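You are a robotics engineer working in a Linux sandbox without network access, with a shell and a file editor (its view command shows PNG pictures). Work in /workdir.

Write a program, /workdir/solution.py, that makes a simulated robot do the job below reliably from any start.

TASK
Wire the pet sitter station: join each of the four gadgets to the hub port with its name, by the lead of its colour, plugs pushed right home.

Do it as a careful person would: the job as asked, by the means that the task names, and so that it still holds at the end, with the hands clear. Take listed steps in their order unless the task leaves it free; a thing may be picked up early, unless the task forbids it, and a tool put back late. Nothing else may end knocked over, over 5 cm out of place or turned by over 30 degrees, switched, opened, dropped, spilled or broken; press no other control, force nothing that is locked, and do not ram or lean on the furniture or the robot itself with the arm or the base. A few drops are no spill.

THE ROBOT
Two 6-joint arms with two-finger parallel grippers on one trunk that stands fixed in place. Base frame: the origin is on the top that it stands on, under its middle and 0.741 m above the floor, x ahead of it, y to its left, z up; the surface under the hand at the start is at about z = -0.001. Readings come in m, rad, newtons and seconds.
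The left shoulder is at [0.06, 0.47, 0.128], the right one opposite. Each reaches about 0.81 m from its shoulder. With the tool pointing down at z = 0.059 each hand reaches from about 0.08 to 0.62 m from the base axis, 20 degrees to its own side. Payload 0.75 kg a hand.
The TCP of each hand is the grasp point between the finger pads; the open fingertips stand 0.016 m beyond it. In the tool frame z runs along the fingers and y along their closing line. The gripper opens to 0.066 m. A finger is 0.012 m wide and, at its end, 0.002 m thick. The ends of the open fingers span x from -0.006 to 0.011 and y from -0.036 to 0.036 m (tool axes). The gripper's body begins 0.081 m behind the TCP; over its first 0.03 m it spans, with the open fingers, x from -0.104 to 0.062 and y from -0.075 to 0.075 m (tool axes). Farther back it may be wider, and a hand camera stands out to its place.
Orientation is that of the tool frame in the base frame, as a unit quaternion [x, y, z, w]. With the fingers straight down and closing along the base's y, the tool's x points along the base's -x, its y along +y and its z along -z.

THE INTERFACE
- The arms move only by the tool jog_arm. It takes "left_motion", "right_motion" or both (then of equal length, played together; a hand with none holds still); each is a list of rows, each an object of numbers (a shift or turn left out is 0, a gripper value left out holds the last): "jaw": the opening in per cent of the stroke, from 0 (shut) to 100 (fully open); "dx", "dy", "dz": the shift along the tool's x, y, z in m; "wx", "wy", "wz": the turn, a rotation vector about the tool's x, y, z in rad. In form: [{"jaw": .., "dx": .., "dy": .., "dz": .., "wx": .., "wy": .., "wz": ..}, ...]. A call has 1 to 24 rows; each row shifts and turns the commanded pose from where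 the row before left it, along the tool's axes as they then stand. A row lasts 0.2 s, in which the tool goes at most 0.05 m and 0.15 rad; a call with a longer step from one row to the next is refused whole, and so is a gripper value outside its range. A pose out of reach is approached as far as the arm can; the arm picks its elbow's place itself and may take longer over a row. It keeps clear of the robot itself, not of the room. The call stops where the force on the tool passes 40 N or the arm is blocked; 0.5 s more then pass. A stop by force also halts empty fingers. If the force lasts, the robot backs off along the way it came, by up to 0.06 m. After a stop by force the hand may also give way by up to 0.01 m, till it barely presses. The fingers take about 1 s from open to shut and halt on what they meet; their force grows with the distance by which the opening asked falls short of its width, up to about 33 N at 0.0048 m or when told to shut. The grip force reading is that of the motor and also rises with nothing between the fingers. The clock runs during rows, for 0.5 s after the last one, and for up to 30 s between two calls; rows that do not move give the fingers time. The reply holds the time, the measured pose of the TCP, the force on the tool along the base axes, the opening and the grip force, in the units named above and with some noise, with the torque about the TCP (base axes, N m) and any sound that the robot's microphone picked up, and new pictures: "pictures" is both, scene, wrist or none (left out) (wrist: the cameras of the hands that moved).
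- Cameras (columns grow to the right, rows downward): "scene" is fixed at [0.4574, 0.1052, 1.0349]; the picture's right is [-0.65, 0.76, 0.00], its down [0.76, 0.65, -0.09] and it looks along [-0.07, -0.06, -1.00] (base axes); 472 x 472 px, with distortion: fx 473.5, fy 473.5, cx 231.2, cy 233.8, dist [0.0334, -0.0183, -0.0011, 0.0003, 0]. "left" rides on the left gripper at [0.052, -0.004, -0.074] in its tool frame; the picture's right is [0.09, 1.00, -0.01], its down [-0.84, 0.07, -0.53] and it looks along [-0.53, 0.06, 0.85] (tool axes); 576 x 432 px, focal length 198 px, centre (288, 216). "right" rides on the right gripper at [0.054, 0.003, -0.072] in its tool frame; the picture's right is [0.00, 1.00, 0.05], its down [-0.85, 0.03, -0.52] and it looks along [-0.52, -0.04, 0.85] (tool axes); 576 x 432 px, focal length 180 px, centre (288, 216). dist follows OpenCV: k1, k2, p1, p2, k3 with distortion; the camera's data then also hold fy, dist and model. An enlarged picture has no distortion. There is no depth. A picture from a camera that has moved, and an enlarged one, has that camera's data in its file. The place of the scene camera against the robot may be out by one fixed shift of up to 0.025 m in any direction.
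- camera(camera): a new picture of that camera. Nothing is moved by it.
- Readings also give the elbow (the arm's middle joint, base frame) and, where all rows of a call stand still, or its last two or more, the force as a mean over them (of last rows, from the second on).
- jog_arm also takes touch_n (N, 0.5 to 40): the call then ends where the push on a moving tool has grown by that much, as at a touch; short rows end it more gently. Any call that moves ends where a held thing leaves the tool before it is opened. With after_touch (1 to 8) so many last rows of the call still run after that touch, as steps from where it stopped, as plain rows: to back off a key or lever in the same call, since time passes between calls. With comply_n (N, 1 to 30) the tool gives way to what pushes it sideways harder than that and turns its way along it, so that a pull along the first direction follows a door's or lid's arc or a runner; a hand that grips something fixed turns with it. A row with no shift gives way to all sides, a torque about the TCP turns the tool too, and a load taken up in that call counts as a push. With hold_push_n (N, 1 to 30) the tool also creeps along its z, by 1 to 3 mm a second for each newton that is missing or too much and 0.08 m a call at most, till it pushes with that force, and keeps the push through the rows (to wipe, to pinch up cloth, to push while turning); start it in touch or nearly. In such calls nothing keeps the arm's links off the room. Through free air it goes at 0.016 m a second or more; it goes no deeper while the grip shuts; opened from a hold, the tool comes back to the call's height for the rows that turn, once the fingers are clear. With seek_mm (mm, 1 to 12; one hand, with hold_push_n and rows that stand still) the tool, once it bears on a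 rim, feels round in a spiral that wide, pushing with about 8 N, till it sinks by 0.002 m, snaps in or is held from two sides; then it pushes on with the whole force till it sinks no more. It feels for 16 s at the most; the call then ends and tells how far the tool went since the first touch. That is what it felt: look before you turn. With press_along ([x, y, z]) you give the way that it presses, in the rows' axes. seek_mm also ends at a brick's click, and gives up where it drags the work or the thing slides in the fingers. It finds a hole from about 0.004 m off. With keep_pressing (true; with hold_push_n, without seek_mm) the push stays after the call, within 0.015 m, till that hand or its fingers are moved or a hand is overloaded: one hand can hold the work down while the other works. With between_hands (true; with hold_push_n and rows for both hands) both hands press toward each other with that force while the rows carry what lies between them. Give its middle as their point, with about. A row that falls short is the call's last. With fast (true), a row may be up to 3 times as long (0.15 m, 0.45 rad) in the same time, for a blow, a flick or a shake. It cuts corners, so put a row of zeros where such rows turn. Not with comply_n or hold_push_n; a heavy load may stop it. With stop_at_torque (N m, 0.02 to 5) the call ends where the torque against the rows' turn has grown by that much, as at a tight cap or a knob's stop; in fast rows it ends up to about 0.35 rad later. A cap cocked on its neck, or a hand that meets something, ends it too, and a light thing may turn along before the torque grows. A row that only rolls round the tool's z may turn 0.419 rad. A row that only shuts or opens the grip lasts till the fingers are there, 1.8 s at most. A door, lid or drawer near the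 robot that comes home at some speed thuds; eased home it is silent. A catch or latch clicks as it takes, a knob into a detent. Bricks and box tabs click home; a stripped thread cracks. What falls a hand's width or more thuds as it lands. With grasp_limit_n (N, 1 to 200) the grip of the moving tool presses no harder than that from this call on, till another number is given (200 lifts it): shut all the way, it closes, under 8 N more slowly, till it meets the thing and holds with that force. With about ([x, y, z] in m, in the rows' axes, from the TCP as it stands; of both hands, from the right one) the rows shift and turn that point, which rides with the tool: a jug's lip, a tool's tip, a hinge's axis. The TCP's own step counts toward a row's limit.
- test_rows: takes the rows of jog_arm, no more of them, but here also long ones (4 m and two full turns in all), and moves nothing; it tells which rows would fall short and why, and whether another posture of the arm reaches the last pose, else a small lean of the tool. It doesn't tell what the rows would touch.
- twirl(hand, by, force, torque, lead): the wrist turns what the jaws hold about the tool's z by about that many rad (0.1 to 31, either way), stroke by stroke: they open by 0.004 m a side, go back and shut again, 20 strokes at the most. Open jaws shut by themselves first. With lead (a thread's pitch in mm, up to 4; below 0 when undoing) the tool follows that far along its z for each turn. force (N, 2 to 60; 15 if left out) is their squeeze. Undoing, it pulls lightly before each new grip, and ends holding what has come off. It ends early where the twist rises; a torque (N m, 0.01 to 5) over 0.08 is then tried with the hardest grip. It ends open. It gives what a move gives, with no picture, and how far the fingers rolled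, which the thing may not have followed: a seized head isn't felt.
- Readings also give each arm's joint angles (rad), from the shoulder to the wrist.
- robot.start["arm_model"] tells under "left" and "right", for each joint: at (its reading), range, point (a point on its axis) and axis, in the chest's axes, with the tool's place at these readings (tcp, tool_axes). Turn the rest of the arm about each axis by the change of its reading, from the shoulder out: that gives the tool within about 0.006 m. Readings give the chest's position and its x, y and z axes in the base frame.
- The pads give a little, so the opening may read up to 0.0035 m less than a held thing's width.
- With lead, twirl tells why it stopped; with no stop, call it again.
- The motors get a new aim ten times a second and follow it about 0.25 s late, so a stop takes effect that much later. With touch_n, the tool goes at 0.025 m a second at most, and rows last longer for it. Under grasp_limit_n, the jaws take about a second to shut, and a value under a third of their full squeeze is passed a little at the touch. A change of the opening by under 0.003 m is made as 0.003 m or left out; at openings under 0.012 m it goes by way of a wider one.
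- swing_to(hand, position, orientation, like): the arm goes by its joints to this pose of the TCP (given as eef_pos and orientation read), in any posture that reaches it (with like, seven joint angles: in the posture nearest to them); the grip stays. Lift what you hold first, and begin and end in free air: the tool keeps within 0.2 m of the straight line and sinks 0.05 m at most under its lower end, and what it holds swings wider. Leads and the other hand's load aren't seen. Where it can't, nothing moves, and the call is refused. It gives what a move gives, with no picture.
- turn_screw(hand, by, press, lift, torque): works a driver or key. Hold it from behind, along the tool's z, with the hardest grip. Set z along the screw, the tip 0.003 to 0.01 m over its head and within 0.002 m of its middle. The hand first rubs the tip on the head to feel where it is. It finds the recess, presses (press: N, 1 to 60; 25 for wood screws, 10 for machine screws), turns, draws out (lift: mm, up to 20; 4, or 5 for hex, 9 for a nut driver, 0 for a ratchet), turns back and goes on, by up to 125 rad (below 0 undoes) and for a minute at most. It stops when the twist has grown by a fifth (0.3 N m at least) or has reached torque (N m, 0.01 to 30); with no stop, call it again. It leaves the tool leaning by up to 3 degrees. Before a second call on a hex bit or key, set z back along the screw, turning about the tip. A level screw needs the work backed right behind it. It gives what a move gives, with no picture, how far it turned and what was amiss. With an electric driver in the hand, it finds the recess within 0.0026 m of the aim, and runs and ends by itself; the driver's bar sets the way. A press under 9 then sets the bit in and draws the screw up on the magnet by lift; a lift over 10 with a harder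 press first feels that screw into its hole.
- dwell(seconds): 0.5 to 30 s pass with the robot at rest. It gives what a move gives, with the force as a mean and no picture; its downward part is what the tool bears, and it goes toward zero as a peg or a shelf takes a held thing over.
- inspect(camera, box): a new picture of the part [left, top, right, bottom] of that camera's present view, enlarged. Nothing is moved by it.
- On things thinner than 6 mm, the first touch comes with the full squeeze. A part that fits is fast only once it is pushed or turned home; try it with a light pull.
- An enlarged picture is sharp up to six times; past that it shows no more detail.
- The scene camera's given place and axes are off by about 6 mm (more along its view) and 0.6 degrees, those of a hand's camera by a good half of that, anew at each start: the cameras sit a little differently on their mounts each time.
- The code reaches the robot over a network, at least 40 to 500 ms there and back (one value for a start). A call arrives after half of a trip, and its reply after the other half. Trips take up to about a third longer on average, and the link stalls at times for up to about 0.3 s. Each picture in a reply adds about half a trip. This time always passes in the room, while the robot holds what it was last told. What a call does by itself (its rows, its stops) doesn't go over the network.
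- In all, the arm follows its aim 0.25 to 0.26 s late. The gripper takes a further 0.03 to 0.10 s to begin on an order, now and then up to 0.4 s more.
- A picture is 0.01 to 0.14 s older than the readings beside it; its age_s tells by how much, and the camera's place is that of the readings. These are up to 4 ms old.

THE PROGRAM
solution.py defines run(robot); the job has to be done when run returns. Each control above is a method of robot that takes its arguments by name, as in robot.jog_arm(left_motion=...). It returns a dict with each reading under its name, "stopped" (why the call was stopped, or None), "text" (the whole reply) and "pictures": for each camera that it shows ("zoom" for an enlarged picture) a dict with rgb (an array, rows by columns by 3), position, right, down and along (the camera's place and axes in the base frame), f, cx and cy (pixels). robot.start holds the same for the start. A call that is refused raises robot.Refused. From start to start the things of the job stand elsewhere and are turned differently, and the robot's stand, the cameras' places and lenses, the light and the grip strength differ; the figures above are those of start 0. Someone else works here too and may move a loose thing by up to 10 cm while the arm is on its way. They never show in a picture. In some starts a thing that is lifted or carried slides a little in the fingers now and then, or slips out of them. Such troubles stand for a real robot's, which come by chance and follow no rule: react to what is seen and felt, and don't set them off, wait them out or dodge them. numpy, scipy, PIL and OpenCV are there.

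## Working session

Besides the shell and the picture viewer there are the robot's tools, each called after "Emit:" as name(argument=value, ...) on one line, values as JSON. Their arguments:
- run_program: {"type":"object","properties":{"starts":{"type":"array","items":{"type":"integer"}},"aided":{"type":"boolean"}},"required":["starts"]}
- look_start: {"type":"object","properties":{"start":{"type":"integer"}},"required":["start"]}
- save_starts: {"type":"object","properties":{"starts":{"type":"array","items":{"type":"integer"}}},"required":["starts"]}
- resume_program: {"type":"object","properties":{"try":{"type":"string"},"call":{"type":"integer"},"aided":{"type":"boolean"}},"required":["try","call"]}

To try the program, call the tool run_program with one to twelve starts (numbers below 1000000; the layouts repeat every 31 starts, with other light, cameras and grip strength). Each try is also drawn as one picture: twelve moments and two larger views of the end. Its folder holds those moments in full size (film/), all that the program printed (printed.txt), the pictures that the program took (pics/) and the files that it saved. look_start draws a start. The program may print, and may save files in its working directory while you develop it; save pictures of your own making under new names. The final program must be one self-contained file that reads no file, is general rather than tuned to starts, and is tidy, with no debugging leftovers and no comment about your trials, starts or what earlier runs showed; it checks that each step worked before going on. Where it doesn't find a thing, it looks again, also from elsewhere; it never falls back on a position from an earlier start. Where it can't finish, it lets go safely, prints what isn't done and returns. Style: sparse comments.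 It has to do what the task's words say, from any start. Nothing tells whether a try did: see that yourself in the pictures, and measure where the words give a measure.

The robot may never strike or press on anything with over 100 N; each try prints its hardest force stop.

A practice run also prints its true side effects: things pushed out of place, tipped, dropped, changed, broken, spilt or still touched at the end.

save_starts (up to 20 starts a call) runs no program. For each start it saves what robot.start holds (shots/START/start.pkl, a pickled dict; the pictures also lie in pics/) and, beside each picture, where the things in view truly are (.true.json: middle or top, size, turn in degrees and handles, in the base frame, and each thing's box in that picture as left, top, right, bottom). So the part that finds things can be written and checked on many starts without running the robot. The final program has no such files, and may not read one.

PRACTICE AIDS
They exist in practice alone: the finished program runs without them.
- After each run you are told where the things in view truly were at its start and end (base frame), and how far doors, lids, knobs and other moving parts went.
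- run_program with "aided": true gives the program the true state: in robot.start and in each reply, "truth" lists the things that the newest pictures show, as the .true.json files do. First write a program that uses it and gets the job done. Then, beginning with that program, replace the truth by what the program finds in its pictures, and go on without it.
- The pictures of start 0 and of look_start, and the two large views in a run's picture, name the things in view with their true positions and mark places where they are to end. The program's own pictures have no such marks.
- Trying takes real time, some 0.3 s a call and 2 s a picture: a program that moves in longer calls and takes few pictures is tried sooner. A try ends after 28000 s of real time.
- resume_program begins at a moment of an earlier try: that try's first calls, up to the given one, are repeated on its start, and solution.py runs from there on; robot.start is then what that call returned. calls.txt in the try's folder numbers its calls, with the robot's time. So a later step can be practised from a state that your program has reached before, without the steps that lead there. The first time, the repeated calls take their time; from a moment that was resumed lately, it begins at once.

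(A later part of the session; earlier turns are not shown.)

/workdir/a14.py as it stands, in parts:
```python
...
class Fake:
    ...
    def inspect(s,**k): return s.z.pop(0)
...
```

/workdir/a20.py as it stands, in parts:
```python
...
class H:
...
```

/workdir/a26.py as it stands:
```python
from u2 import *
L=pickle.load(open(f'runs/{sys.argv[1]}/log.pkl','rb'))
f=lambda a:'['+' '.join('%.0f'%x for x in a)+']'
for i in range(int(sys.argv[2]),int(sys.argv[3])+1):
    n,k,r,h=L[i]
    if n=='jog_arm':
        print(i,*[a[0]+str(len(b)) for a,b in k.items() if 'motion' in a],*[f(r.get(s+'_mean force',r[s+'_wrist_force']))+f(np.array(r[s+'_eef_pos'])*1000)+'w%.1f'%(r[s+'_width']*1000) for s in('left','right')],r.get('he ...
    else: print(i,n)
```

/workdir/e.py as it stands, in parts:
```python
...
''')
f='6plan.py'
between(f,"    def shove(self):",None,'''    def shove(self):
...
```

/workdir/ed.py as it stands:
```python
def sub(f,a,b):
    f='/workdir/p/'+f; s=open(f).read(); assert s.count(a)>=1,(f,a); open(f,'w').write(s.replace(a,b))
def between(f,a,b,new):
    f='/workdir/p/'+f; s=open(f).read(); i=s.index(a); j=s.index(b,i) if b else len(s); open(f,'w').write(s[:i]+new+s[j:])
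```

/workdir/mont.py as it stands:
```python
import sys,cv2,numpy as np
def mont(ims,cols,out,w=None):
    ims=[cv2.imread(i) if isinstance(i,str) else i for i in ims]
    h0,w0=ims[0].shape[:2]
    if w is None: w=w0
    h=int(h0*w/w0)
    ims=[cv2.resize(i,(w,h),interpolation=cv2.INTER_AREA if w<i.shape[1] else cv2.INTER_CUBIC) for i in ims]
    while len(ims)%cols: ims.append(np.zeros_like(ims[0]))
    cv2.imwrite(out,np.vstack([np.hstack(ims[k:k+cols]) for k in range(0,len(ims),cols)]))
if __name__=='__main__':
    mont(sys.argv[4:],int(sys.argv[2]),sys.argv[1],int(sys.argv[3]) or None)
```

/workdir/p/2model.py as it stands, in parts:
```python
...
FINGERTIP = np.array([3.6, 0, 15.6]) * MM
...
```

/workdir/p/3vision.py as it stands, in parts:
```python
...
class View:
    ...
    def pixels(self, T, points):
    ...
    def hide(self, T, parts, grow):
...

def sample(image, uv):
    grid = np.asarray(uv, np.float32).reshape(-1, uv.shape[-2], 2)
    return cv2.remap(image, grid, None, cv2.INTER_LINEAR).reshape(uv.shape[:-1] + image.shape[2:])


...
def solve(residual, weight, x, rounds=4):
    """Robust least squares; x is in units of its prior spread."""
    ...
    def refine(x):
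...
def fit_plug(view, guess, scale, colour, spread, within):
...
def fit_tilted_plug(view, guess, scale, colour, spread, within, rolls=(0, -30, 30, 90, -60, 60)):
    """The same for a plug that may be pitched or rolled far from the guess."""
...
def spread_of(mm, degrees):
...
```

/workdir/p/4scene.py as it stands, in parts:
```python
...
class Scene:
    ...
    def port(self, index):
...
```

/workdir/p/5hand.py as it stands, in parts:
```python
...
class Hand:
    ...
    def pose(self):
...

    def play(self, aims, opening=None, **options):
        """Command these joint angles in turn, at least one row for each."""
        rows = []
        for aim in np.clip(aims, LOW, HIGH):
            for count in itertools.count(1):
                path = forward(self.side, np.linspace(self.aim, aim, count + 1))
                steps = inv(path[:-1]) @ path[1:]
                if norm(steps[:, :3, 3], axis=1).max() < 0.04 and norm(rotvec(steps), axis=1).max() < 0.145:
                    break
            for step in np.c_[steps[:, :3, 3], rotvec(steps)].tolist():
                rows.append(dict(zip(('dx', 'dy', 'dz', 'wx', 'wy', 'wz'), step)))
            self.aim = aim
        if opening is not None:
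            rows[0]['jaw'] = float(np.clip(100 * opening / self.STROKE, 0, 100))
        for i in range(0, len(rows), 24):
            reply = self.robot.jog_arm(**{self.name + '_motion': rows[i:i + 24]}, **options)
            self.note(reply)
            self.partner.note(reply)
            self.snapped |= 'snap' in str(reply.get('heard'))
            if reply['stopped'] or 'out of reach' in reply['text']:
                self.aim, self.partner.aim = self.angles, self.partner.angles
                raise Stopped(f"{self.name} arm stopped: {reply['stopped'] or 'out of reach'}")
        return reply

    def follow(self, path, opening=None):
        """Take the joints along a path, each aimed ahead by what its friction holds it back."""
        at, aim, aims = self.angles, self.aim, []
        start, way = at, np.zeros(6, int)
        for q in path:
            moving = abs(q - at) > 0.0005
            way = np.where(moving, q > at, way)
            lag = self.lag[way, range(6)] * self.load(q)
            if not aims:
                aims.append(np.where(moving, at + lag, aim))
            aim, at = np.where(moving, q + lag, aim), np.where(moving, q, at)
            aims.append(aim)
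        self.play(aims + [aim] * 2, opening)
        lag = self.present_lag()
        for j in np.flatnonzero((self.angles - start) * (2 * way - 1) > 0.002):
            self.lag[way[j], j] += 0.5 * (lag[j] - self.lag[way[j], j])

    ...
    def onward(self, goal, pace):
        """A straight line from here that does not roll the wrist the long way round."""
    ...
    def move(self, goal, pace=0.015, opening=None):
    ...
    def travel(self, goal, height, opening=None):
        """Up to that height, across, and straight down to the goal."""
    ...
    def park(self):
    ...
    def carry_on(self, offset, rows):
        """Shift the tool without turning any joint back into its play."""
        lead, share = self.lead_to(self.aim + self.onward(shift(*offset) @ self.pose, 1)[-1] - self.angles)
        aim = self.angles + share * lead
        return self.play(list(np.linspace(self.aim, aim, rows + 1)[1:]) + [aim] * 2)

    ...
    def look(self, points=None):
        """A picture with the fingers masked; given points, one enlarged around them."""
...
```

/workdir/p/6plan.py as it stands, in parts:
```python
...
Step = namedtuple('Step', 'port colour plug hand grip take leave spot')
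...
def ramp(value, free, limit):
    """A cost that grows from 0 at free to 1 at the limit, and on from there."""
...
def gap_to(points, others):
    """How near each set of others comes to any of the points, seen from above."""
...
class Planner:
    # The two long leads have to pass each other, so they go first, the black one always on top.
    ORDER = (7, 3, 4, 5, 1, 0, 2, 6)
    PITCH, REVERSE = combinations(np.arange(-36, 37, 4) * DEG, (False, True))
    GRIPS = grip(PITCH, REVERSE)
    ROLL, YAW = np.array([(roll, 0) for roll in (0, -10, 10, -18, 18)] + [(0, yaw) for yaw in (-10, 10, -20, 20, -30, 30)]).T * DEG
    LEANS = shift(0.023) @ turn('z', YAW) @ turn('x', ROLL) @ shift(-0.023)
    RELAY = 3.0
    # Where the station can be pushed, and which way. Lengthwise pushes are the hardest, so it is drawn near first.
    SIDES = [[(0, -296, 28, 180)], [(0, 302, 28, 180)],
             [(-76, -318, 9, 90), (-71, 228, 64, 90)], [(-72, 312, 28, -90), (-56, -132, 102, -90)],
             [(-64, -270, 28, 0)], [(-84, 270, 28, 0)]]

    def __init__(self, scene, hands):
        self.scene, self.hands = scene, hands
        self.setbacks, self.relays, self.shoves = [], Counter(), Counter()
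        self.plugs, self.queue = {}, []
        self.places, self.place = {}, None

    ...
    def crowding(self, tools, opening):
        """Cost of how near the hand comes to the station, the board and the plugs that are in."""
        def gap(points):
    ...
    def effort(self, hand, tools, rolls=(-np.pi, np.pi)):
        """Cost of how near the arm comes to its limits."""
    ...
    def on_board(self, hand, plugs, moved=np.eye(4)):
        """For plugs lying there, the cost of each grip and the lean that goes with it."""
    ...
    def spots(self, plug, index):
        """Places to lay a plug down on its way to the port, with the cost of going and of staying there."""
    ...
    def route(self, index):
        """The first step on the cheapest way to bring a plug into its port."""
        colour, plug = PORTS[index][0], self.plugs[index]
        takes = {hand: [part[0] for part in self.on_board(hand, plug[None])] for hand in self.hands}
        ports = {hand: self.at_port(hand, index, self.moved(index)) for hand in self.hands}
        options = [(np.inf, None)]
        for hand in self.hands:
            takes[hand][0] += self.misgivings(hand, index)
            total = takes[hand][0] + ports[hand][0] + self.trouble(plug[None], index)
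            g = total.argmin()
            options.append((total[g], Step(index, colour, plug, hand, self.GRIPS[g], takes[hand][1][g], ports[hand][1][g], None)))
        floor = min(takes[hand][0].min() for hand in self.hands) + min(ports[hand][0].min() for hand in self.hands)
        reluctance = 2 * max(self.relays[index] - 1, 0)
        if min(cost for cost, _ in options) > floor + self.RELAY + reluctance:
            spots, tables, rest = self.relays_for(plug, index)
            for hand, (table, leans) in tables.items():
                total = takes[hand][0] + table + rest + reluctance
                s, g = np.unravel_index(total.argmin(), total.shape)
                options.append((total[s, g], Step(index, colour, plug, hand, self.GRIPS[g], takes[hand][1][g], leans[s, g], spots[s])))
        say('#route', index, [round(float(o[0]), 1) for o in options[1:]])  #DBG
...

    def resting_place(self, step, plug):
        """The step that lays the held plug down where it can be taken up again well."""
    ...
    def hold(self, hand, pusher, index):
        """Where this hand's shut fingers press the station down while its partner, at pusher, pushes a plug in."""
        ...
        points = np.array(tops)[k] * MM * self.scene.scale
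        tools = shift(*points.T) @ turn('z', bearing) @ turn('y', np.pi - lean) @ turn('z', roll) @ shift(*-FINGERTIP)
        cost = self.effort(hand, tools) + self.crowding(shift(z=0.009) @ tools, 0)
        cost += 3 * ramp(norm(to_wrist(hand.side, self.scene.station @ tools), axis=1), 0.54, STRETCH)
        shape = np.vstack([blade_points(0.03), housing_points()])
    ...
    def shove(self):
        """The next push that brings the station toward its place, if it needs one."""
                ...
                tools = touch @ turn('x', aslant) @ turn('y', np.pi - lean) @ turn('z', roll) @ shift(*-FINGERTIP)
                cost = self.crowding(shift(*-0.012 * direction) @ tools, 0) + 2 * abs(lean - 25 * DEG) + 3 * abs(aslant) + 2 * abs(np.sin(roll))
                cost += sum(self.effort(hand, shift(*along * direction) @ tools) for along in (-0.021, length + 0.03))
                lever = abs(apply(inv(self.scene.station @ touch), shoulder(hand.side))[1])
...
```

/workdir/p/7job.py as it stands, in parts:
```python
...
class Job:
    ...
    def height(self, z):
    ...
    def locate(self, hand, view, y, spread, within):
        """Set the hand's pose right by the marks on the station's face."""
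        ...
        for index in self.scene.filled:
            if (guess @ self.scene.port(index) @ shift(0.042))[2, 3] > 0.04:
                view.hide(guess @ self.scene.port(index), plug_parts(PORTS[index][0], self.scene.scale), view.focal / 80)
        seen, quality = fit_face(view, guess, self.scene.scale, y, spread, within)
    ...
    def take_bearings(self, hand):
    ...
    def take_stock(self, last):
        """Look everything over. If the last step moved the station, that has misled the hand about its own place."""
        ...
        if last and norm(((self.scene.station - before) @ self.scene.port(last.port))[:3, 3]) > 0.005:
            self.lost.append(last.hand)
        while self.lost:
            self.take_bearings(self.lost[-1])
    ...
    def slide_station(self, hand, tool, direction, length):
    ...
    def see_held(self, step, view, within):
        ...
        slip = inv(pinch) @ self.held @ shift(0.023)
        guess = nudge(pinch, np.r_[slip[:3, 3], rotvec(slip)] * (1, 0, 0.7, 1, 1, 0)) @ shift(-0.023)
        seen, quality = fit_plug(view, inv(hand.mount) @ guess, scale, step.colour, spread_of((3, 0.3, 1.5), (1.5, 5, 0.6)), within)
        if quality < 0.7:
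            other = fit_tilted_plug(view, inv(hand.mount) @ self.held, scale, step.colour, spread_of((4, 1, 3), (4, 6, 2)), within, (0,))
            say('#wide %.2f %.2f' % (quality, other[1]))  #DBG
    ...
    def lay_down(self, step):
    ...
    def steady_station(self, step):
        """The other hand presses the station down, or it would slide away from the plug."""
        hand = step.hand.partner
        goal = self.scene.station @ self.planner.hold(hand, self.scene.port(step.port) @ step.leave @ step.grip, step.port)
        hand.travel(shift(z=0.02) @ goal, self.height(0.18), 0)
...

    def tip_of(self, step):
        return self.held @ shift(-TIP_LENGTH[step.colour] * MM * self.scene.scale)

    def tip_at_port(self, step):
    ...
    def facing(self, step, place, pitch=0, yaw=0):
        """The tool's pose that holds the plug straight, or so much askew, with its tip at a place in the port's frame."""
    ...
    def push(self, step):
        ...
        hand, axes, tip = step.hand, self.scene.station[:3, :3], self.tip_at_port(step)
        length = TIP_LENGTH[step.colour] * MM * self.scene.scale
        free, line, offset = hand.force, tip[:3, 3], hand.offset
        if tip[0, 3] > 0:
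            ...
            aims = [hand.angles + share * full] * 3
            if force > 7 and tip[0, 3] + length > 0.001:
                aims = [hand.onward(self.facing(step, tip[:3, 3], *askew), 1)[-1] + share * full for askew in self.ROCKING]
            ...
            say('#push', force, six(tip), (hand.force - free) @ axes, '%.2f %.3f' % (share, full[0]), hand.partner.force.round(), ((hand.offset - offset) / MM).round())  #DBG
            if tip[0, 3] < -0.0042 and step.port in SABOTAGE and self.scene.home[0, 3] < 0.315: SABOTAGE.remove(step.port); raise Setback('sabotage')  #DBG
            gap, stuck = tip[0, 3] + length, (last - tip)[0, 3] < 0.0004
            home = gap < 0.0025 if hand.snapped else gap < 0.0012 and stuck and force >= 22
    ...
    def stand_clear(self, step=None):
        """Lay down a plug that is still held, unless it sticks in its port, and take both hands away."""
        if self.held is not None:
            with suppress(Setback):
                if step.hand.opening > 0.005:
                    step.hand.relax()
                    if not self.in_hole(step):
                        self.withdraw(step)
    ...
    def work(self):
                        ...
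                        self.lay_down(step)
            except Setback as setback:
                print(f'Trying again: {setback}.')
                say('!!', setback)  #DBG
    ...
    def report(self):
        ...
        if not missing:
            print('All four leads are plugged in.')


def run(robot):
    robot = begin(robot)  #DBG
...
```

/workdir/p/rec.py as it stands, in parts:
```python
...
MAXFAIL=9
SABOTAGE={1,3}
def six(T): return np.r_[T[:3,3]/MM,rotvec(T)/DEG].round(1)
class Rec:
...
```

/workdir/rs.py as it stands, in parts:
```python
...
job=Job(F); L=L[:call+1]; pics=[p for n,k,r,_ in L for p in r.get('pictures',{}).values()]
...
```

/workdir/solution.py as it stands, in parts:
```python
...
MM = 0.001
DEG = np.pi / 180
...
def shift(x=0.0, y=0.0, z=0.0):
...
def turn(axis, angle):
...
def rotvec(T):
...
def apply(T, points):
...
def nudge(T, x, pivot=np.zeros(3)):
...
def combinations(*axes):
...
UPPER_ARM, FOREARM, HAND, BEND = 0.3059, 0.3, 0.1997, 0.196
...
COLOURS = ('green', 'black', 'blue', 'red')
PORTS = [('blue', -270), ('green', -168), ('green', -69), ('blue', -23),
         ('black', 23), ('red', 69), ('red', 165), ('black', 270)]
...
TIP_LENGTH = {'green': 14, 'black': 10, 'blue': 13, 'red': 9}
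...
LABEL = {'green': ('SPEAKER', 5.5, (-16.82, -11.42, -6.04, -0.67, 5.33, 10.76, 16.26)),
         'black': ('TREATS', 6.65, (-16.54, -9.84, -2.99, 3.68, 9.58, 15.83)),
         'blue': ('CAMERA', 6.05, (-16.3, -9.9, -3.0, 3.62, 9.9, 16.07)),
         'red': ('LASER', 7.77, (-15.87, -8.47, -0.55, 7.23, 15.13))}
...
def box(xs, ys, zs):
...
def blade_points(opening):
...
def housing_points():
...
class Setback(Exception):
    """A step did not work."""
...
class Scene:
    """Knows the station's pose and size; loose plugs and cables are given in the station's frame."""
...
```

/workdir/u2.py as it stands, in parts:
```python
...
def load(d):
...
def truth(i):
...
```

```bash
cd /workdir && python3 - <<'E'
from ed import *
sub('6plan.py','''    SIDES = [[(0, -296, 28, 180)], [(0, 302, 28, 180)],
''','''    SIDES = [[(0, -285, 32, 180), (0, -295, 28, 180)], [(0, 299, 30, 180)],
''')
sub('6plan.py','''                cost = self.crowding(shift(*-0.012 * direction) @ tools, 0) + 2 * abs(lean - 25 * DEG) + 3 * abs(aslant) + 2 * abs(np.sin(roll))
''','''                crowding = self.crowding(shift(*-0.012 * direction) @ tools, 0)
                cost = np.where(crowding < 4, crowding, np.inf) + 2 * abs(lean - 25 * DEG) + 3 * abs(aslant) + 2 * abs(np.sin(roll))
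''')
sub('5hand.py','''        return self.play(list(np''','''        self.play(list(np''')
sub('5hand.py','''        return reply

    def follow''','''
    def follow''')
sub('7job.py','''            except Setback as setback:
                print(f'Trying''','''            except (Setback, self.scene.robot.Refused, np.linalg.LinAlgError) as setback:
                print(f'Trying''')
sub('7job.py','''            if tip[0, 3] < -0.0042 and step.port in SABOTAGE and self.scene.home[0, 3] < 0.315: SABOTAGE.remove(step.port); raise Setback('sabotage')  #DBG
''','')
sub('rec.py','SABOTAGE={1,3}\n','')
E
cat > x3.py <<'E'
exec(open("a20.py").read().split("for i in map")[0])
def say(*a): print(a[1][1],*a[2:],end=' | ')
for i in (9,19,23,29,16):
  for seated in (set(),set(range(8))):
    S,s,t=truth(i+31); sc=Scene.__new__(Scene); sc.scale=s; sc.filled=sc.seated=seated; print(i,len(seated),end=': ')
    for sides in Planner.SIDES:
        pl=Planner(sc,[H('left'),H('right')]); pl.SIDES=[sides]; sc.station=S@shift(-.03*(sides[0][3]!=180)); pl.place=sc.station@turn('z',sides[0][3]*DEG)@shift(0.03+0.06*(abs(sides[0][3])==90))@turn('z',-sides[0][3]*DEG); pl.shove()
    print()
E
python3 x3.py | sed -E 's/\[[^]]*\]//g; s/0\.[0-9]{3} //g'
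cat > mkfinal <<'E'
#!/bin/bash
cat p/[1-8]*.py | grep -v '#DBG' > solution.py
python3 - <<'P'
import ast,collections
src=open('solution.py').read(); t=ast.parse(src)
loads=collections.Counter(n.id for n in ast.walk(t) if isinstance(n,ast.Name) and isinstance(n.ctx,ast.Load))+collections.Counter(n.attr for n in ast.walk(t) if isinstance(n,ast.Attribute) and isinstance(n.ctx,ast.Load))
for n in ast.walk(t):
    if isinstance(n,(ast.FunctionDef,ast.ClassDef)) and not loads[n.name] and n.name not in('run','__init__'): print('unused def',n.name)
    if isinstance(n,ast.Attribute) and isinstance(n.ctx,ast.Store) and not loads[n.attr]: print('unused attr',n.attr)
    if isinstance(n,ast.Name) and isinstance(n.ctx,ast.Store) and not loads[n.id] and n.id!='_': print('unused name',n.id)
    if isinstance(n,ast.alias) and not loads[n.asname or n.name]: print('unused import',n.name)
    if isinstance(n,ast.FunctionDef):
        l={m.id for m in ast.walk(n) if isinstance(m,ast.Name) and isinstance(m.ctx,ast.Load)}
        s={m.id for m in ast.walk(n) if isinstance(m,ast.Name) and isinstance(m.ctx,ast.Store)}|{a.arg for a in n.args.args}
        if s-l-{'_','self'}: print('unused local',n.name,s-l-{'_','self'})
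import builtins,symtable
def walk(tb):
    for s in tb.get_symbols():
        if s.is_global() and s.is_referenced() and s.get_name() not in top and not hasattr(builtins,s.get_name()): print('undefined',tb.get_name(),s.get_name())
    for c in tb.get_children(): walk(c)
tb=symtable.symtable(src,'s','exec'); top={s.get_name() for s in tb.get_symbols() if s.is_assigned() or s.is_imported()}; walk(tb)
L=src.split('\n'); print(len(L),'lines; >120:',sum(len(l)>120 for l in L))
P
E
chmod +x mkfinal; ./mkfinal; awk 'length>120{print FILENAME":"FNR": "$0}' p/[1-8]*.py | grep -v DBG | cut -c3-
```

```text
9 0: -285 1.9  | -295 2.7  | 299 0.1  | -318 6.5  | 228 1.0  | 312 0.0  | -132 13.5  | -270 0.0  | 270 0.0  | 
9 8: -285 2.6  | -295 2.7  | 299 0.1  | -318 6.5  | 228 1.0  | 312 0.0  | -132 13.5  | -270 0.0  | 270 0.0  | 
19 0: -285 1.0  | -295 2.5  | 299 0.0  | -318 4.2  | 228 1.0  | 312 0.0  | -132 9.5  | -270 0.0  | 270 0.0  | 
19 8: -285 2.6  | -295 2.5  | 299 0.0  | -318 4.2  | 228 1.0  | 312 0.0  | -132 9.5  | -270 0.0  | 270 0.0  | 
23 0: -285 0.0  | -295 1.0  | 299 1.0  | -318 0.0  | 228 6.2  | 312 5.0  | -132 1.0  | -270 0.0  | 270 0.0  | 
23 8: -285 2.3  | -295 1.9  | 299 1.0  | -318 0.0  | 228 6.2  | 312 5.0  | -132 1.0  | -270 0.0  | 270 0.0  | 
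29 0: -285 0.0  | -295 1.1  | 299 0.3  | -318 0.0  | 228 3.9  | 312 2.8  | -132 1.1  | -270 0.0  | 270 0.0  | 
29 8: -285 2.1  | -295 1.8  | 299 0.3  | -318 0.0  | 228 3.9  | 312 2.8  | -132 1.1  | -270 0.0  | 270 0.0  | 
16 0: -285 0.0  | -295 1.0  | 299 0.0  | -318 0.1  | 228 1.0  | 312 0.0  | -132 1.0  | -270 0.0  | 270 0.0  | 
16 8: -285 2.2  | -295 1.8  | 299 0.0  | -318 0.1  | 228 1.0  | 312 0.0  | -132 1.0  | -270 0.0  | 270 0.0  | 
1709 lines; >120: 38
3vision.py:36:         mask = np.any([hues[other] > 0.7 for other in COLOURS if other not in (colour, 'black')], axis=0).astype(np.uint8)
3vision.py:172:         found = refine(solve(lambda y: (view.pixels(pose(y), points) - uv).ravel() / (20 * per_mm), weight, np.zeros(6)))
4scene.py:30:         # Ports that a plug was brought to, that a hand found one in, that have one in them, and that have it right home.
4scene.py:183:         shade = cv2.dilate(coloured, np.ones((9, 9))) + 0.55 * cv2.dilate(cv2.erode(coloured, np.ones((7, 7))), np.ones((35, 35)))
5hand.py:58:         return np.array([1, 2 * (UPPER_ARM * np.sin(q[1] + BEND) + FOREARM * np.sin(q[1] + q[2])), 1, 1, 1, 1]).clip(0.3)
5hand.py:149:             self.play([aim - stroke - 2.4 * sign * self.FRICTION] * 2 + [aim - t * stroke for t in (1, .6, .3, .1, 0, 0, 0)])
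5hand.py:172:         """How far an aim lies ahead of the joints, within the first joint's strength, and the share of it that may last."""
5hand.py:186:             view = View(self.robot.inspect(camera=self.name, box=np.r_[low, high].astype(int).tolist())['pictures']['zoom'])
6plan.py:54:     ROLL, YAW = np.array([(roll, 0) for roll in (0, -10, 10, -18, 18)] + [(0, yaw) for yaw in (-10, 10, -20, 20, -30, 30)]).T * DEG
6plan.py:85:         return 3 * ramp(gap(blade_points(opening))[0], 0.008, 0) + 3 * ramp(np.minimum(*gap(housing_points())), 0.02, 0.003)
6plan.py:99:             return [np.concatenate(halves) for halves in zip(*[self.on_board(hand, half) for half in np.array_split(plugs, 2)])]
6plan.py:102:         cost = self.effort(hand, moved @ tools, (np.where(self.REVERSE, -2, -np.pi), np.where(self.REVERSE, np.pi, 0.2)))
6plan.py:112:             cost[able] += np.concatenate([self.crowding(part, 0.034) for part in np.array_split(tools[able], able.sum() // 500 + 1)])
6plan.py:188:         risks = [ramp(gap_to(courses[1, :16], body), 0.042, 0.025) + looped * ramp(gap_to(np.vstack(courses), body), 0.03, 0.012)]
6plan.py:212:         cost = 3 * (np.hypot(x - plug[0, 3], y - plug[1, 3]) + 1.1 * np.hypot(x - 0.05, y - goal)) + ramp(x, 0.045, 0.025)
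6plan.py:258:             options.append((total[g], Step(index, colour, plug, hand, self.GRIPS[g], takes[hand][1][g], ports[hand][1][g], None)))
6plan.py:266:                 options.append((total[s, g], Step(index, colour, plug, hand, self.GRIPS[g], takes[hand][1][g], leans[s, g], spots[s])))
6plan.py:277:         s = (np.minimum(rest[:, 0], 100) + np.minimum(table[:, g], 1000) + 5 * norm((spots - plug)[:, :2, 3], axis=1)).argmin()
6plan.py:336:         """Where along the plug, how wide open and how much less deep the fingers come down, to stay clear of other leads."""
6plan.py:348:                 options.append((0.2 * min(count, 20) + 30 * abs(along) + 100 * (0.009 - gap) + crowding, along, 2 * (body + gap)))
6plan.py:367:         cost += 4 * ramp(apart, 0.05, 0.015) + 15 * abs(points[:, 1] - self.scene.port(index)[1, 3]) + ramp(lean, 0, 45 * DEG)
6plan.py:375:         lean, aslant, roll = combinations(np.array([13, 25, 35, 45]) * DEG, np.arange(-40, 41, 20) * DEG, np.arange(12) * 30 * DEG)
6plan.py:386:                 cost = np.where(crowding < 4, crowding, np.inf) + 2 * abs(lean - 25 * DEG) + 3 * abs(aslant) + 2 * abs(np.sin(roll))
7job.py:9:     ROCKING = np.array([(0, 0), (-2.5, 0), (-2.5, 1.5), (0, 1.5), (2.5, 0), (2.5, -1.5), (0, -1.5), (-1, 0), (0, 0)]) * DEG
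7job.py:28:                 view.hide(guess @ self.scene.port(index), plug_parts(PORTS[index][0], self.scene.scale), view.focal / 80)
7job.py:40:             if self.locate(hand, hand.look(apply(station, box((0,), (y - 0.1, y + 0.1), (-0.04, 0.11)))), y, spread_of(12, 3), 35):
7job.py:50:                     hand.travel(self.scene.station @ shift(0.02, y, 0.16) @ turn('x', np.pi), self.height(0.18), hand.STROKE)
7job.py:87:             stalls += abs(hand.aim - hand.angles)[0] > 0.95 * hand.OVERTURN and norm((hand.pose - before)[:2, 3]) < 0.002
7job.py:111:         seen, quality = fit_plug(view, inv(hand.mount) @ guess, scale, step.colour, spread_of((3, 0.3, 1.5), (1.5, 5, 0.6)), within)
7job.py:113:             other = fit_tilted_plug(view, inv(hand.mount) @ self.held, scale, step.colour, spread_of((4, 1, 3), (4, 6, 2)), within, (0,))
7job.py:203:         goal = self.scene.station @ self.planner.hold(hand, self.scene.port(step.port) @ step.leave @ step.grip, step.port)
7job.py:240:         if not self.locate(hand, view, PORTS[step.port][1] * MM * scale, spread_of(within / 3, (within / 8) ** 2), within + 2):
7job.py:245:         """The tool's pose that holds the plug straight, or so much askew, with its tip at a place in the port's frame."""
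7job.py:278:                 aims = [hand.onward(self.facing(step, tip[:3, 3], *askew), 1)[-1] + share * full for askew in self.ROCKING]
7job.py:298:         tools = np.stack([self.facing(step, (x, 0, 0)) for x in (0.004, -TIP_LENGTH[step.colour] * MM * self.scene.scale)])
7job.py:303:         if np.greater((stretch, crowding, shallowness), limits).any() or np.isinf(self.planner.effort(hand, tools)).any():
7job.py:354:                         self.lay_down(self.planner.resting_place(step, inv(self.scene.station) @ step.hand.pose @ self.held))
7job.py:397:             print(f"Not done: the {colour} lead is not home in the {'hub' if abs(y) < 100 else 'gadget'}'s {LABEL[colour][0]} port.")
```

```bash
cd /workdir && python3 - <<'E'
from ed import *
sub('3vision.py','''        mask = np.any([hues[other] > 0.7 for other in COLOURS if other not in (colour, 'black')], axis=0).astype(np.uint8)
        self.free = self.free * (1 - cv2.dilate(cv2.erode(mask, np.ones((5, 5))), np.ones((13, 13))))''',
'''        mask = np.any([hues[other] > 0.7 for other in COLOURS if other not in (colour, 'black')], axis=0)
        self.free = self.free * (1 - around_blobs(mask.astype(np.uint8), 5, 13))''')
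sub('3vision.py','''def sample(image, uv):''','''def around_blobs(mask, least, size):
    return cv2.dilate(cv2.erode(mask, np.ones((least, least))), np.ones((size, size)))


def sample(image, uv):''')
sub('3vision.py','''        found = refine(solve(lambda y: (view.pixels(pose(y), points) - uv).ravel() / (20 * per_mm), weight, np.zeros(6)))
''','''        rough = solve(lambda y: (view.pixels(pose(y), points) - uv).ravel() / (20 * per_mm), weight, np.zeros(6))
        found = refine(rough)
''')
sub('4scene.py','''# Ports that a plug was brought to, that a hand found one in, that have one in them, and that have it right home.''',
'''# Ports that a plug was brought to, that a hand found one in, that hold one, and that have it right home.''')
sub('4scene.py','''0.55 * cv2.dilate(cv2.erode(coloured, np.ones((7, 7))), np.ones((35, 35)))''','''0.55 * around_blobs(coloured, 7, 35)''')
sub('5hand.py','''        return np.array([1, 2 * (UPPER_ARM * np.sin(q[1] + BEND) + FOREARM * np.sin(q[1] + q[2])), 1, 1, 1, 1]).clip(0.3)''',
'''        reach = UPPER_ARM * np.sin(q[1] + BEND) + FOREARM * np.sin(q[1] + q[2])
        return np.array([1, max(2 * reach, 0.3), 1, 1, 1, 1])''')
sub('5hand.py','''            self.play([aim - stroke - 2.4 * sign * self.FRICTION] * 2 + [aim - t * stroke for t in (1, .6, .3, .1, 0, 0, 0)])''',
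'''            back = aim - stroke - 2.4 * sign * self.FRICTION
            self.play([back, back] + [aim - t * stroke for t in (1, 0.6, 0.3, 0.1, 0, 0, 0)])''')
sub('5hand.py','''"""How far an aim lies ahead of the joints, within the first joint's strength, and the share of it that may last."""''',
'''"""How far an aim leads the joints, within the first joint's strength, and the share of it that may last."""''')
sub('5hand.py','''            view = View(self.robot.inspect(camera=self.name, box=np.r_[low, high].astype(int).tolist())['pictures']['zoom'])''',
'''            reply = self.robot.inspect(camera=self.name, box=np.r_[low, high].astype(int).tolist())
            view = View(reply['pictures']['zoom'])''')
sub('5hand.py','''def play(self, aims, opening=None, **options):''','''def play(self, aims, opening=None):''')
sub('5hand.py','''rows[i:i + 24]}, **options)''','''rows[i:i + 24]})''')
sub('6plan.py','''    ROLL, YAW = np.array([(roll, 0) for roll in (0, -10, 10, -18, 18)] + [(0, yaw) for yaw in (-10, 10, -20, 20, -30, 30)]).T * DEG
''','''    ROLL = np.array([0, -10, 10, -18, 18, 0, 0, 0, 0, 0, 0]) * DEG
    YAW = np.array([0, 0, 0, 0, 0, -10, 10, -20, 20, -30, 30]) * DEG
''')
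sub('6plan.py','''        return 3 * ramp(gap(blade_points(opening))[0], 0.008, 0) + 3 * ramp(np.minimum(*gap(housing_points())), 0.02, 0.003)''',
'''        blades, housing = gap(blade_points(opening))[0], np.minimum(*gap(housing_points()))
        return 3 * ramp(blades, 0.008, 0) + 3 * ramp(housing, 0.02, 0.003)''')
sub('6plan.py','''            return [np.concatenate(halves) for halves in zip(*[self.on_board(hand, half) for half in np.array_split(plugs, 2)])]''',
'''            halves = [self.on_board(hand, half, moved) for half in np.array_split(plugs, 2)]
            return [np.concatenate(pair) for pair in zip(*halves)]''')
sub('6plan.py','''        cost = self.effort(hand, moved @ tools, (np.where(self.REVERSE, -2, -np.pi), np.where(self.REVERSE, np.pi, 0.2)))''',
'''        rolls = np.where(self.REVERSE, -2, -np.pi), np.where(self.REVERSE, np.pi, 0.2)
        cost = self.effort(hand, moved @ tools, rolls)''')
sub('6plan.py','''            cost[able] += np.concatenate([self.crowding(part, 0.034) for part in np.array_split(tools[able], able.sum() // 500 + 1)])''',
'''            batches = np.array_split(tools[able], able.sum() // 500 + 1)
            cost[able] += np.concatenate([self.crowding(batch, 0.034) for batch in batches])''')
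sub('6plan.py','''        risks = [ramp(gap_to(courses[1, :16], body), 0.042, 0.025) + looped * ramp(gap_to(np.vstack(courses), body), 0.03, 0.012)]''',
'''        risks = [ramp(gap_to(courses[1, :16], body), 0.042, 0.025)
                 + looped * ramp(gap_to(np.vstack(courses), body), 0.03, 0.012)]''')
sub('6plan.py','''        cost = 3 * (np.hypot(x - plug[0, 3], y - plug[1, 3]) + 1.1 * np.hypot(x - 0.05, y - goal)) + ramp(x, 0.045, 0.025)
        cost += 4 * ramp(''','''        cost = 3 * (np.hypot(x - plug[0, 3], y - plug[1, 3]) + 1.1 * np.hypot(x - 0.05, y - goal))
        cost += ramp(x, 0.045, 0.025) + 4 * ramp(''')
sub('6plan.py','''        options = [(np.inf, None)]
        for hand in self.hands:
            takes''','''
        def step(hand, g, leave, spot=None):
            return Step(index, colour, plug, hand, self.GRIPS[g], takes[hand][1][g], leave, spot)

        options = [(np.inf, None)]
        for hand in self.hands:
            takes''')
sub('6plan.py','''Step(index, colour, plug, hand, self.GRIPS[g], takes[hand][1][g], ports[hand][1][g], None)''','''step(hand, g, ports[hand][1][g])''')
sub('6plan.py','''Step(index, colour, plug, hand, self.GRIPS[g], takes[hand][1][g], leans[s, g], spots[s])''','''step(hand, g, leans[s, g], spots[s])''')
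sub('6plan.py','''        s = (np.minimum(rest[:, 0], 100) + np.minimum(table[:, g], 1000) + 5 * norm((spots - plug)[:, :2, 3], axis=1)).argmin()''',
'''        distance = norm((spots - plug)[:, :2, 3], axis=1)
        s = (np.minimum(rest[:, 0], 100) + np.minimum(table[:, g], 1000) + 5 * distance).argmin()''')
sub('6plan.py','''"""Where along the plug, how wide open and how much less deep the fingers come down, to stay clear of other leads."""''',
'''"""Where along the plug, how wide open and how much less deep the fingers come down, clear of other leads."""''')
sub('6plan.py','''                options.append((0.2 * min(count, 20) + 30 * abs(along) + 100 * (0.009 - gap) + crowding, along, 2 * (body + gap)))''',
'''                cost = 0.2 * min(count, 20) + 30 * abs(along) + 100 * (0.009 - gap) + crowding
                options.append((cost, along, 2 * (body + gap)))''')
sub('6plan.py','''        cost += 4 * ramp(apart, 0.05, 0.015) + 15 * abs(points[:, 1] - self.scene.port(index)[1, 3]) + ramp(lean, 0, 45 * DEG)''',
'''        cost += 4 * ramp(apart, 0.05, 0.015) + 15 * abs(points[:, 1] - self.scene.port(index)[1, 3])''')
sub('6plan.py','''self.crowding(shift(z=0.009) @ tools, 0)
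''','''self.crowding(shift(z=0.009) @ tools, 0) + ramp(lean, 0, 45 * DEG)
''')
sub('6plan.py','''        lean, aslant, roll = combinations(np.array([13, 25, 35, 45]) * DEG, np.arange(-40, 41, 20) * DEG, np.arange(12) * 30 * DEG)''',
'''        lean, aslant, roll = np.radians(combinations((13, 25, 35, 45), range(-40, 41, 20), range(0, 360, 30)))''')
sub('6plan.py','''                cost = np.where(crowding < 4, crowding, np.inf) + 2 * abs(lean - 25 * DEG) + 3 * abs(aslant) + 2 * abs(np.sin(roll))''',
'''                cost = np.where(crowding < 4, crowding, np.inf)
                cost += 2 * abs(lean - 25 * DEG) + 3 * abs(aslant) + 2 * abs(np.sin(roll))''')
sub('7job.py','''np.array([(0, 0), (-2.5, 0), (-2.5, 1.5), (0, 1.5), (2.5, 0), (2.5, -1.5), (0, -1.5), (-1, 0), (0, 0)]) * DEG''',
'''np.radians([(0, 0), (-2.5, 0), (-2.5, 1.5), (0, 1.5), (2.5, 0), (2.5, -1.5), (0, -1.5), (-1, 0), (0, 0)])''')
sub('7job.py','''            if (guess @ self.scene.port(index) @ shift(0.042))[2, 3] > 0.04:
                view.hide(guess @ self.scene.port(index), plug_parts''','''            plug = guess @ self.scene.port(index)
            if (plug @ shift(0.042))[2, 3] > 0.04:
                view.hide(plug, plug_parts''')
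sub('7job.py','''            if self.locate(hand, hand.look(apply(station, box((0,), (y - 0.1, y + 0.1), (-0.04, 0.11)))), y, spread_of(12, 3), 35):''',
'''            view = hand.look(apply(station, box((0,), (y - 0.1, y + 0.1), (-0.04, 0.11))))
            if self.locate(hand, view, y, spread_of(12, 3), 35):''')
sub('7job.py','''                    hand.travel(self.scene.station @ shift(0.02, y, 0.16) @ turn('x', np.pi), self.height(0.18), hand.STROKE)''',
'''                    lookout = self.scene.station @ shift(0.02, y, 0.16) @ turn('x', np.pi)
                    hand.travel(lookout, self.height(0.18), hand.STROKE)''')
sub('7job.py','''            stalls += abs(hand.aim - hand.angles)[0] > 0.95 * hand.OVERTURN and norm((hand.pose - before)[:2, 3]) < 0.002''',
'''            if abs(hand.aim - hand.angles)[0] > 0.95 * hand.OVERTURN and norm((hand.pose - before)[:2, 3]) < 0.002:
                stalls += 1''')
sub('7job.py','''        guess = nudge(pinch, np.r_[slip[:3, 3], rotvec(slip)] * (1, 0, 0.7, 1, 1, 0)) @ shift(-0.023)
        seen, quality = fit_plug(view, inv(hand.mount) @ guess, scale, step.colour, spread_of((3, 0.3, 1.5), (1.5, 5, 0.6)), within)
        if quality < 0.7:
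            other = fit_tilted_plug(view, inv(hand.mount) @ self.held, scale,''','''        centred = nudge(pinch, np.r_[slip[:3, 3], rotvec(slip)] * (1, 0, 0.7, 1, 1, 0)) @ shift(-0.023)
        centred, last = inv(hand.mount) @ centred, inv(hand.mount) @ self.held
        seen, quality = fit_plug(view, centred, scale, step.colour, spread_of((3, 0.3, 1.5), (1.5, 5, 0.6)), within)
        if quality < 0.7:
            other = fit_tilted_plug(view, last, scale,''')
sub('7job.py','''        hand = step.hand.partner
        goal = self.scene.station @ self.planner.hold(hand, self.scene.port(step.port) @ step.leave @ step.grip, step.port)''',
'''        hand, pusher = step.hand.partner, self.scene.port(step.port) @ step.leave @ step.grip
        goal = self.scene.station @ self.planner.hold(hand, pusher, step.port)''')
sub('7job.py','''        if not self.locate(hand, view, PORTS[step.port][1] * MM * scale, spread_of(within / 3, (within / 8) ** 2), within + 2):''',
'''        spread = spread_of(within / 3, (within / 8) ** 2)
        if not self.locate(hand, view, PORTS[step.port][1] * MM * scale, spread, within + 2):''')
sub('7job.py','''"""The tool's pose that holds the plug straight, or so much askew, with its tip at a place in the port's frame."""''',
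'''"""The tool's pose that holds the plug straight, or so askew, with its tip at a place in the port's frame."""''')
sub('7job.py','''    def tip_of(self, step):
        return self.held @ shift(-TIP_LENGTH[step.colour] * MM * self.scene.scale)
''','''    def tip_length(self, step):
        return TIP_LENGTH[step.colour] * MM * self.scene.scale

    def tip_of(self, step):
        return self.held @ shift(-self.tip_length(step))
''')
sub('7job.py','''(0.004, -TIP_LENGTH[step.colour] * MM * self.scene.scale)''','''(0.004, -self.tip_length(step))''')
sub('7job.py','''        length = TIP_LENGTH[step.colour] * MM * self.scene.scale
''','')
sub('7job.py','''tip[0, 3] + length''','''tip[0, 3] + self.tip_length(step)''')
sub('7job.py','''        if np.greater((stretch, crowding, shallowness), limits).any() or np.isinf(self.planner.effort(hand, tools)).any():''',
'''        unable = np.isinf(self.planner.effort(hand, tools)).any()
        if unable or np.greater((stretch, crowding, shallowness), limits).any():''')
sub('7job.py','''                        self.lay_down(self.planner.resting_place(step, inv(self.scene.station) @ step.hand.pose @ self.held))''',
'''                        plug = inv(self.scene.station) @ step.hand.pose @ self.held
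                        self.lay_down(self.planner.resting_place(step, plug))''')
sub('7job.py','''            print(f"Not done: the {colour} lead is not home in the {'hub' if abs(y) < 100 else 'gadget'}'s {LABEL[colour][0]} port.")''',
'''            owner = 'hub' if abs(y) < 100 else 'gadget'
            print(f"Not done: the {colour} lead is not home in the {owner}'s {LABEL[colour][0]} port.")''')
sub('7job.py','''            print('All four leads are plugged in.')
''','''            print('All four leads are plugged in.')
        if self.scene.calibrated and norm((self.scene.station - self.scene.home)[:3, 3]) > 0.03:
            print('Not done: the station is not back in its place.')
''')
sub('7job.py','''            self.lost.append(last.hand)
''','''            with suppress(Setback):
                self.take_bearings(last.hand)
            last.hand.park()
''')
E
./mkfinal;  awk 'length>120{print FILENAME":"FNR": "$0}' p/[1-8]*.py | grep -v DBG | cut -c3-; cat rs.py; grep -n "opening=\|\.move(.*, .*, " solution.py | head
```

```text
1745 lines; >120: 1
7job.py:288:                 aims = [hand.onward(self.facing(step, tip[:3, 3], *askew), 1)[-1] + share * full for askew in self.ROCKING]
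# rs.py RUN CALL [experiment.py]: solution.py that resumes with the logged state
from u2 import *
import base64,re,zlib
run,call=sys.argv[1],int(sys.argv[2]); L=load(run)
class F: start=L[0][2]
job=Job(F); L=L[:call+1]; pics=[p for n,k,r,_ in L for p in r.get('pictures',{}).values()]
st=dict(scene=[p['state'] for p in pics if 'state' in p][-1],hands=L[-1][3],start={k:v for k,v in L[0][2].items() if k!='truth'},TP=([p['TP'] for p in pics if 'TP' in p] or [None])[-1],last=[r for n,k,r,_ in L if 'left_eef_pos' in r and 'right_eef_pos' in r][-1])
st['start']['pictures']={n:dict(p,rgb=p['rgb']*0) for n,p in st['start']['pictures'].items()}; st['last']={k:v for k,v in st['last'].items() if k not in('pictures','truth')}
st['step']=([r['step'] for n,k,r,_ in L if 'step' in r] or [None])[-1]
src=''.join(open(f).read() for f in sorted(glob.glob('p/[1-8]*.py'))+['p/rec.py'])
src+='''
import base64,zlib
def resumed(robot):
    st=pickle.loads(zlib.decompress(base64.b64decode(%r)))
    robot=begin(robot); robot.start=st['start']; robot.log[0]=('start',{},st['start'],None); job=Job(robot); robot.hands=job.hands
    job.planner.place=st['scene'].pop('place'); job.planner.places=st['scene'].pop('places'); job.scene.__dict__.update(st['scene']); job.lost=[]
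    for h in job.hands: h.note(st['last']); d=st['hands'][h.name]; d.pop('opening'); h.__dict__.update(d)
    step=None
    if st['step']:
        h=job.hands[st['step']['hand']=='right']; step=Step(**dict(st['step'],hand=h)); job.planner.assign()
        job.seen=None if st['TP'] is None else h.mount@st['TP']
    return robot,job,step
def run(robot):
    robot,job,step=resumed(robot)
    try: experiment(robot,job,step)
    finally: robot.save()
def experiment(robot,job,step): job.work(); job.report()
'''%base64.b64encode(zlib.compress(pickle.dumps(st)))
if sys.argv[3:]: src+=open(sys.argv[3]).read()
open('solution.py','w').write(src)
823:    def play(self, aims, opening=None):
846:    def follow(self, path, opening=None):
876:    def move(self, goal, pace=0.015, opening=None):
879:    def travel(self, goal, height, opening=None):
1511:                hand.move(shift(z=-max(raised, 0) - 0.004) @ plug @ grasp, 0.005)
1597:        hand.move(self.facing(step, np.r_[0.009, aim]), 0.005)
```

```bash
cd /workdir && python3 - <<'E'
from ed import *
sub('5hand.py','''    def move(self, goal, pace=0.015, opening=None):
        self.follow(self.onward(goal, pace), opening)''','''    def move(self, goal, pace=0.015):
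        self.follow(self.onward(goal, pace))''')
sub('7job.py','''                aims = [hand.onward(self.facing(step, tip[:3, 3], *askew), 1)[-1] + share * full for askew in self.ROCKING]''',
'''                tools = [self.facing(step, tip[:3, 3], *askew) for askew in self.ROCKING]
                aims = [hand.onward(tool, 1)[-1] + share * full for tool in tools]''')
E
./mkfinal; cat > x.py <<'E'
def experiment(robot,job,step):
    job.take_stock(None)
    for h in job.hands:
        say('before',h.offset/MM); h.offset=h.offset+(0.018,-0.008,0)
        try: job.take_bearings(h)
        except Setback as e: say('!!',e)
        h.park()
    job.planner.place=job.scene.home@shift(-0.03)
    for _ in range(2):
        job.slide_station(*job.planner.shove()); job.stand_clear(); job.take_stock(None)
    job.work(); job.report()
E
python3 rs.py 027_start53 627 x.py
```

```text
1746 lines; >120: 0
```

Emit:
resume_program(try="027_start53", call=627)

```text
start 53: the program crashed; ended at 1130 s after 22 calls; force stops 1, the hardest at 44 N; side effects: none; picture: runs/028_start53/film.png
truly, at the start (base frame, m): green lead middle [0.523, -0.22, 0.011]; green plug middle [0.42, -0.306, 0.015], turned 129.0 degrees; green plug middle [0.426, -0.199, 0.015], turned 113.0 degrees; black lead middle [0.538, -0.016, 0.011]; black plug middle [0.439, -0.054, 0.015], turned 55.0 degrees; black plug middle [0.447, 0.065, 0.015], turned 107.0 degrees; blue lead middle [0.574, 0.155, 0.01]; blue plug middle [0.461, 0.126, 0.015], turned 83.0 degrees; blue plug middle [0.48, 0.229, 0.015], turned 54.0 degrees; red lead middle [0.534, 0.366, 0.011]; red plug middle [0.423, 0.259, 0.015], turned 125.0 degrees; red plug middle [0.446, 0.431, 0.015], turned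 90.0 degrees; pet sitter station middle [0.299, 0.088, 0.065], turned 86.0 degrees; wiring board middle [0.419, 0.08, 0.003], turned 86.0 degrees
truly, at the end (base frame, m): green lead middle [0.43, -0.06, 0.029]; green plug middle [0.348, 0.018, 0.046], turned 85.0 degrees; green plug middle [0.341, -0.076, 0.046], turned 86.0 degrees; black lead middle [0.456, 0.215, 0.026]; black plug middle [0.357, 0.107, 0.046], turned 87.0 degrees; black plug middle [0.375, 0.342, 0.046], turned 84.0 degrees; blue lead middle [0.435, -0.059, 0.028]; blue plug middle [0.334, -0.173, 0.046], turned 87.0 degrees; blue plug middle [0.352, 0.062, 0.046], turned 83.0 degrees; red lead middle [0.467, 0.186, 0.026]; red plug middle [0.361, 0.149, 0.045], turned 84.0 degrees; red plug middle [0.367, 0.242, 0.046], turned 86.0 degrees; pet sitter station middle [0.297, 0.089, 0.065], turned 86.0 degrees; wiring board middle [0.417, 0.08, 0.003], turned 86.0 degrees
Traceback (most recent call last):
  File "solution.py", line 1838, in run
    try: experiment(robot,job,step)
         ~~~~~~~~~~^^^^^^^^^^^^^^^^
  File "solution.py", line 1850, in experiment
    job.slide_station(*job.planner.shove()); job.stand_clear(); job.take_stock(None)
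    ~~~~~~~~~~~~~~~~~^^^^^^^^^^^^^^^^^^^^^^
  File "solution.py", line 1444, in slide_station
    hand.travel(shift(*-0.021 * direction) @ tool, self.height(0.18), 0)
    ~~~~~~~~~~~^^^^^^^^^^^^^^^^^^^^^^^^^^^^^^^^^^^^^^^^^^^^^^^^^^^^^^^^^
  File "solution.py", line 890, in travel
    self.follow(np.vstack([up, across, down]), opening)
    ~~~~~~~~~~~^^^^^^^^^^^^^^^^^^^^^^^^^^^^^^^^^^^^^^^^
  File "solution.py", line 863, in follow
    self.play(aims + [aim] * 2, opening)
    ~~~~~~~~~^^^^^^^^^^^^^^^^^^^^^^^^^^^
  File "solution.py", line 849, in play
    raise Stopped(f"{self.name} arm stopped: {reply['stopped'] or 'out of reach'}")
<run_path>.Stopped: right arm stopped: stopped in row 12 (right hand): the force on the tool passed its limit at 44 N (the readings are from after the stop); the commanded pose is now the measured one
```

```bash
cd /workdir && ./lg -a 028_start53 | cut -c1-120; ./lg 027_start53 | grep bearings; python3 a26.py 028_start53 18 22; python3 - <<'E'
from u2 import *
L=load('028_start53'); st=[p['state'] for n,k,r,_ in L for p in r.get('pictures',{}).values() if 'state' in p][-1]
r,h=L[-1][2],L[-1][3]['right']; T=shift(*r['right_eef_pos']); T[:3,:3]=Rotation.from_quat(r['right_orientation']).as_matrix(); P=h['tilt']@T; P[:3,3]=T[:3,3]+h['offset']
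print(apply(inv(st['station'])@P,FINGERTIP)/MM,st['scale'])
E
ls runs/028_start53/film
```

```text
## 028_start53
3 #survey q0.86 s0.961 [349.7 93.2 4 0 0 -4.4] [[], [], [], []]
3 before [12.4 13.4 -1.3]
6 face 0.19 [0 0 0 0 0 0]
8 #face 0.90 [-20.3 -4 -0.2 -0.2 -0.4 -0]
8 bearings left [10.5 10.9 -1.3] [2.5 0.4 -0.9]
10 before [13.5 -0.5 -2.2]
13 face 0.27 [0 0 0 0 0 -0]
15 face 0.10 [0 0 0 0 0 0]
17 face 0.14 [0 0 0 0 0 -0]
17 !! the right camera does not find the ports
20 #side (0, -285, 32, 180) 0.310 2.9 [25 -20 180]
20 #side (0, -295, 28, 180) 0.300 2.1 [25 0 180]
20 == shove 26 right [-1 0.1 0]
11 bearings right [10.5 0.9 0.3] [0.9 1.7 -1]
16 bearings left [11.6 11.7 -0.2] [2.5 0 -0.4]
18 r24 [0 -1 1][285 540 306]w66.0 [2 0 2][284 -538 308]w66.0  
19 r1 [-0 -1 -0][285 540 306]w66.0 [2 -1 2][283 -538 308]w66.0  
20 swing_to
21 r24 [-0 -0 0][285 540 306]w66.0 [-3 -2 -1][352 -231 192]w0.0  
22 r13 [-0 0 0][284 539 306]w66.0 [2 -0 0][333 -182 81]w0.0  stopped in row 12 (right hand): the force on the tool passed
[  26.655 -280.839   61.743] 0.961401456123097
00_0s.png
01_42s.png
02_83s.png
03_129s.png
04_185s.png
05_264s.png
06_415s.png
07_569s.png
08_741s.png
09_867s.png
10_1016s.png
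11_1130s.png
```

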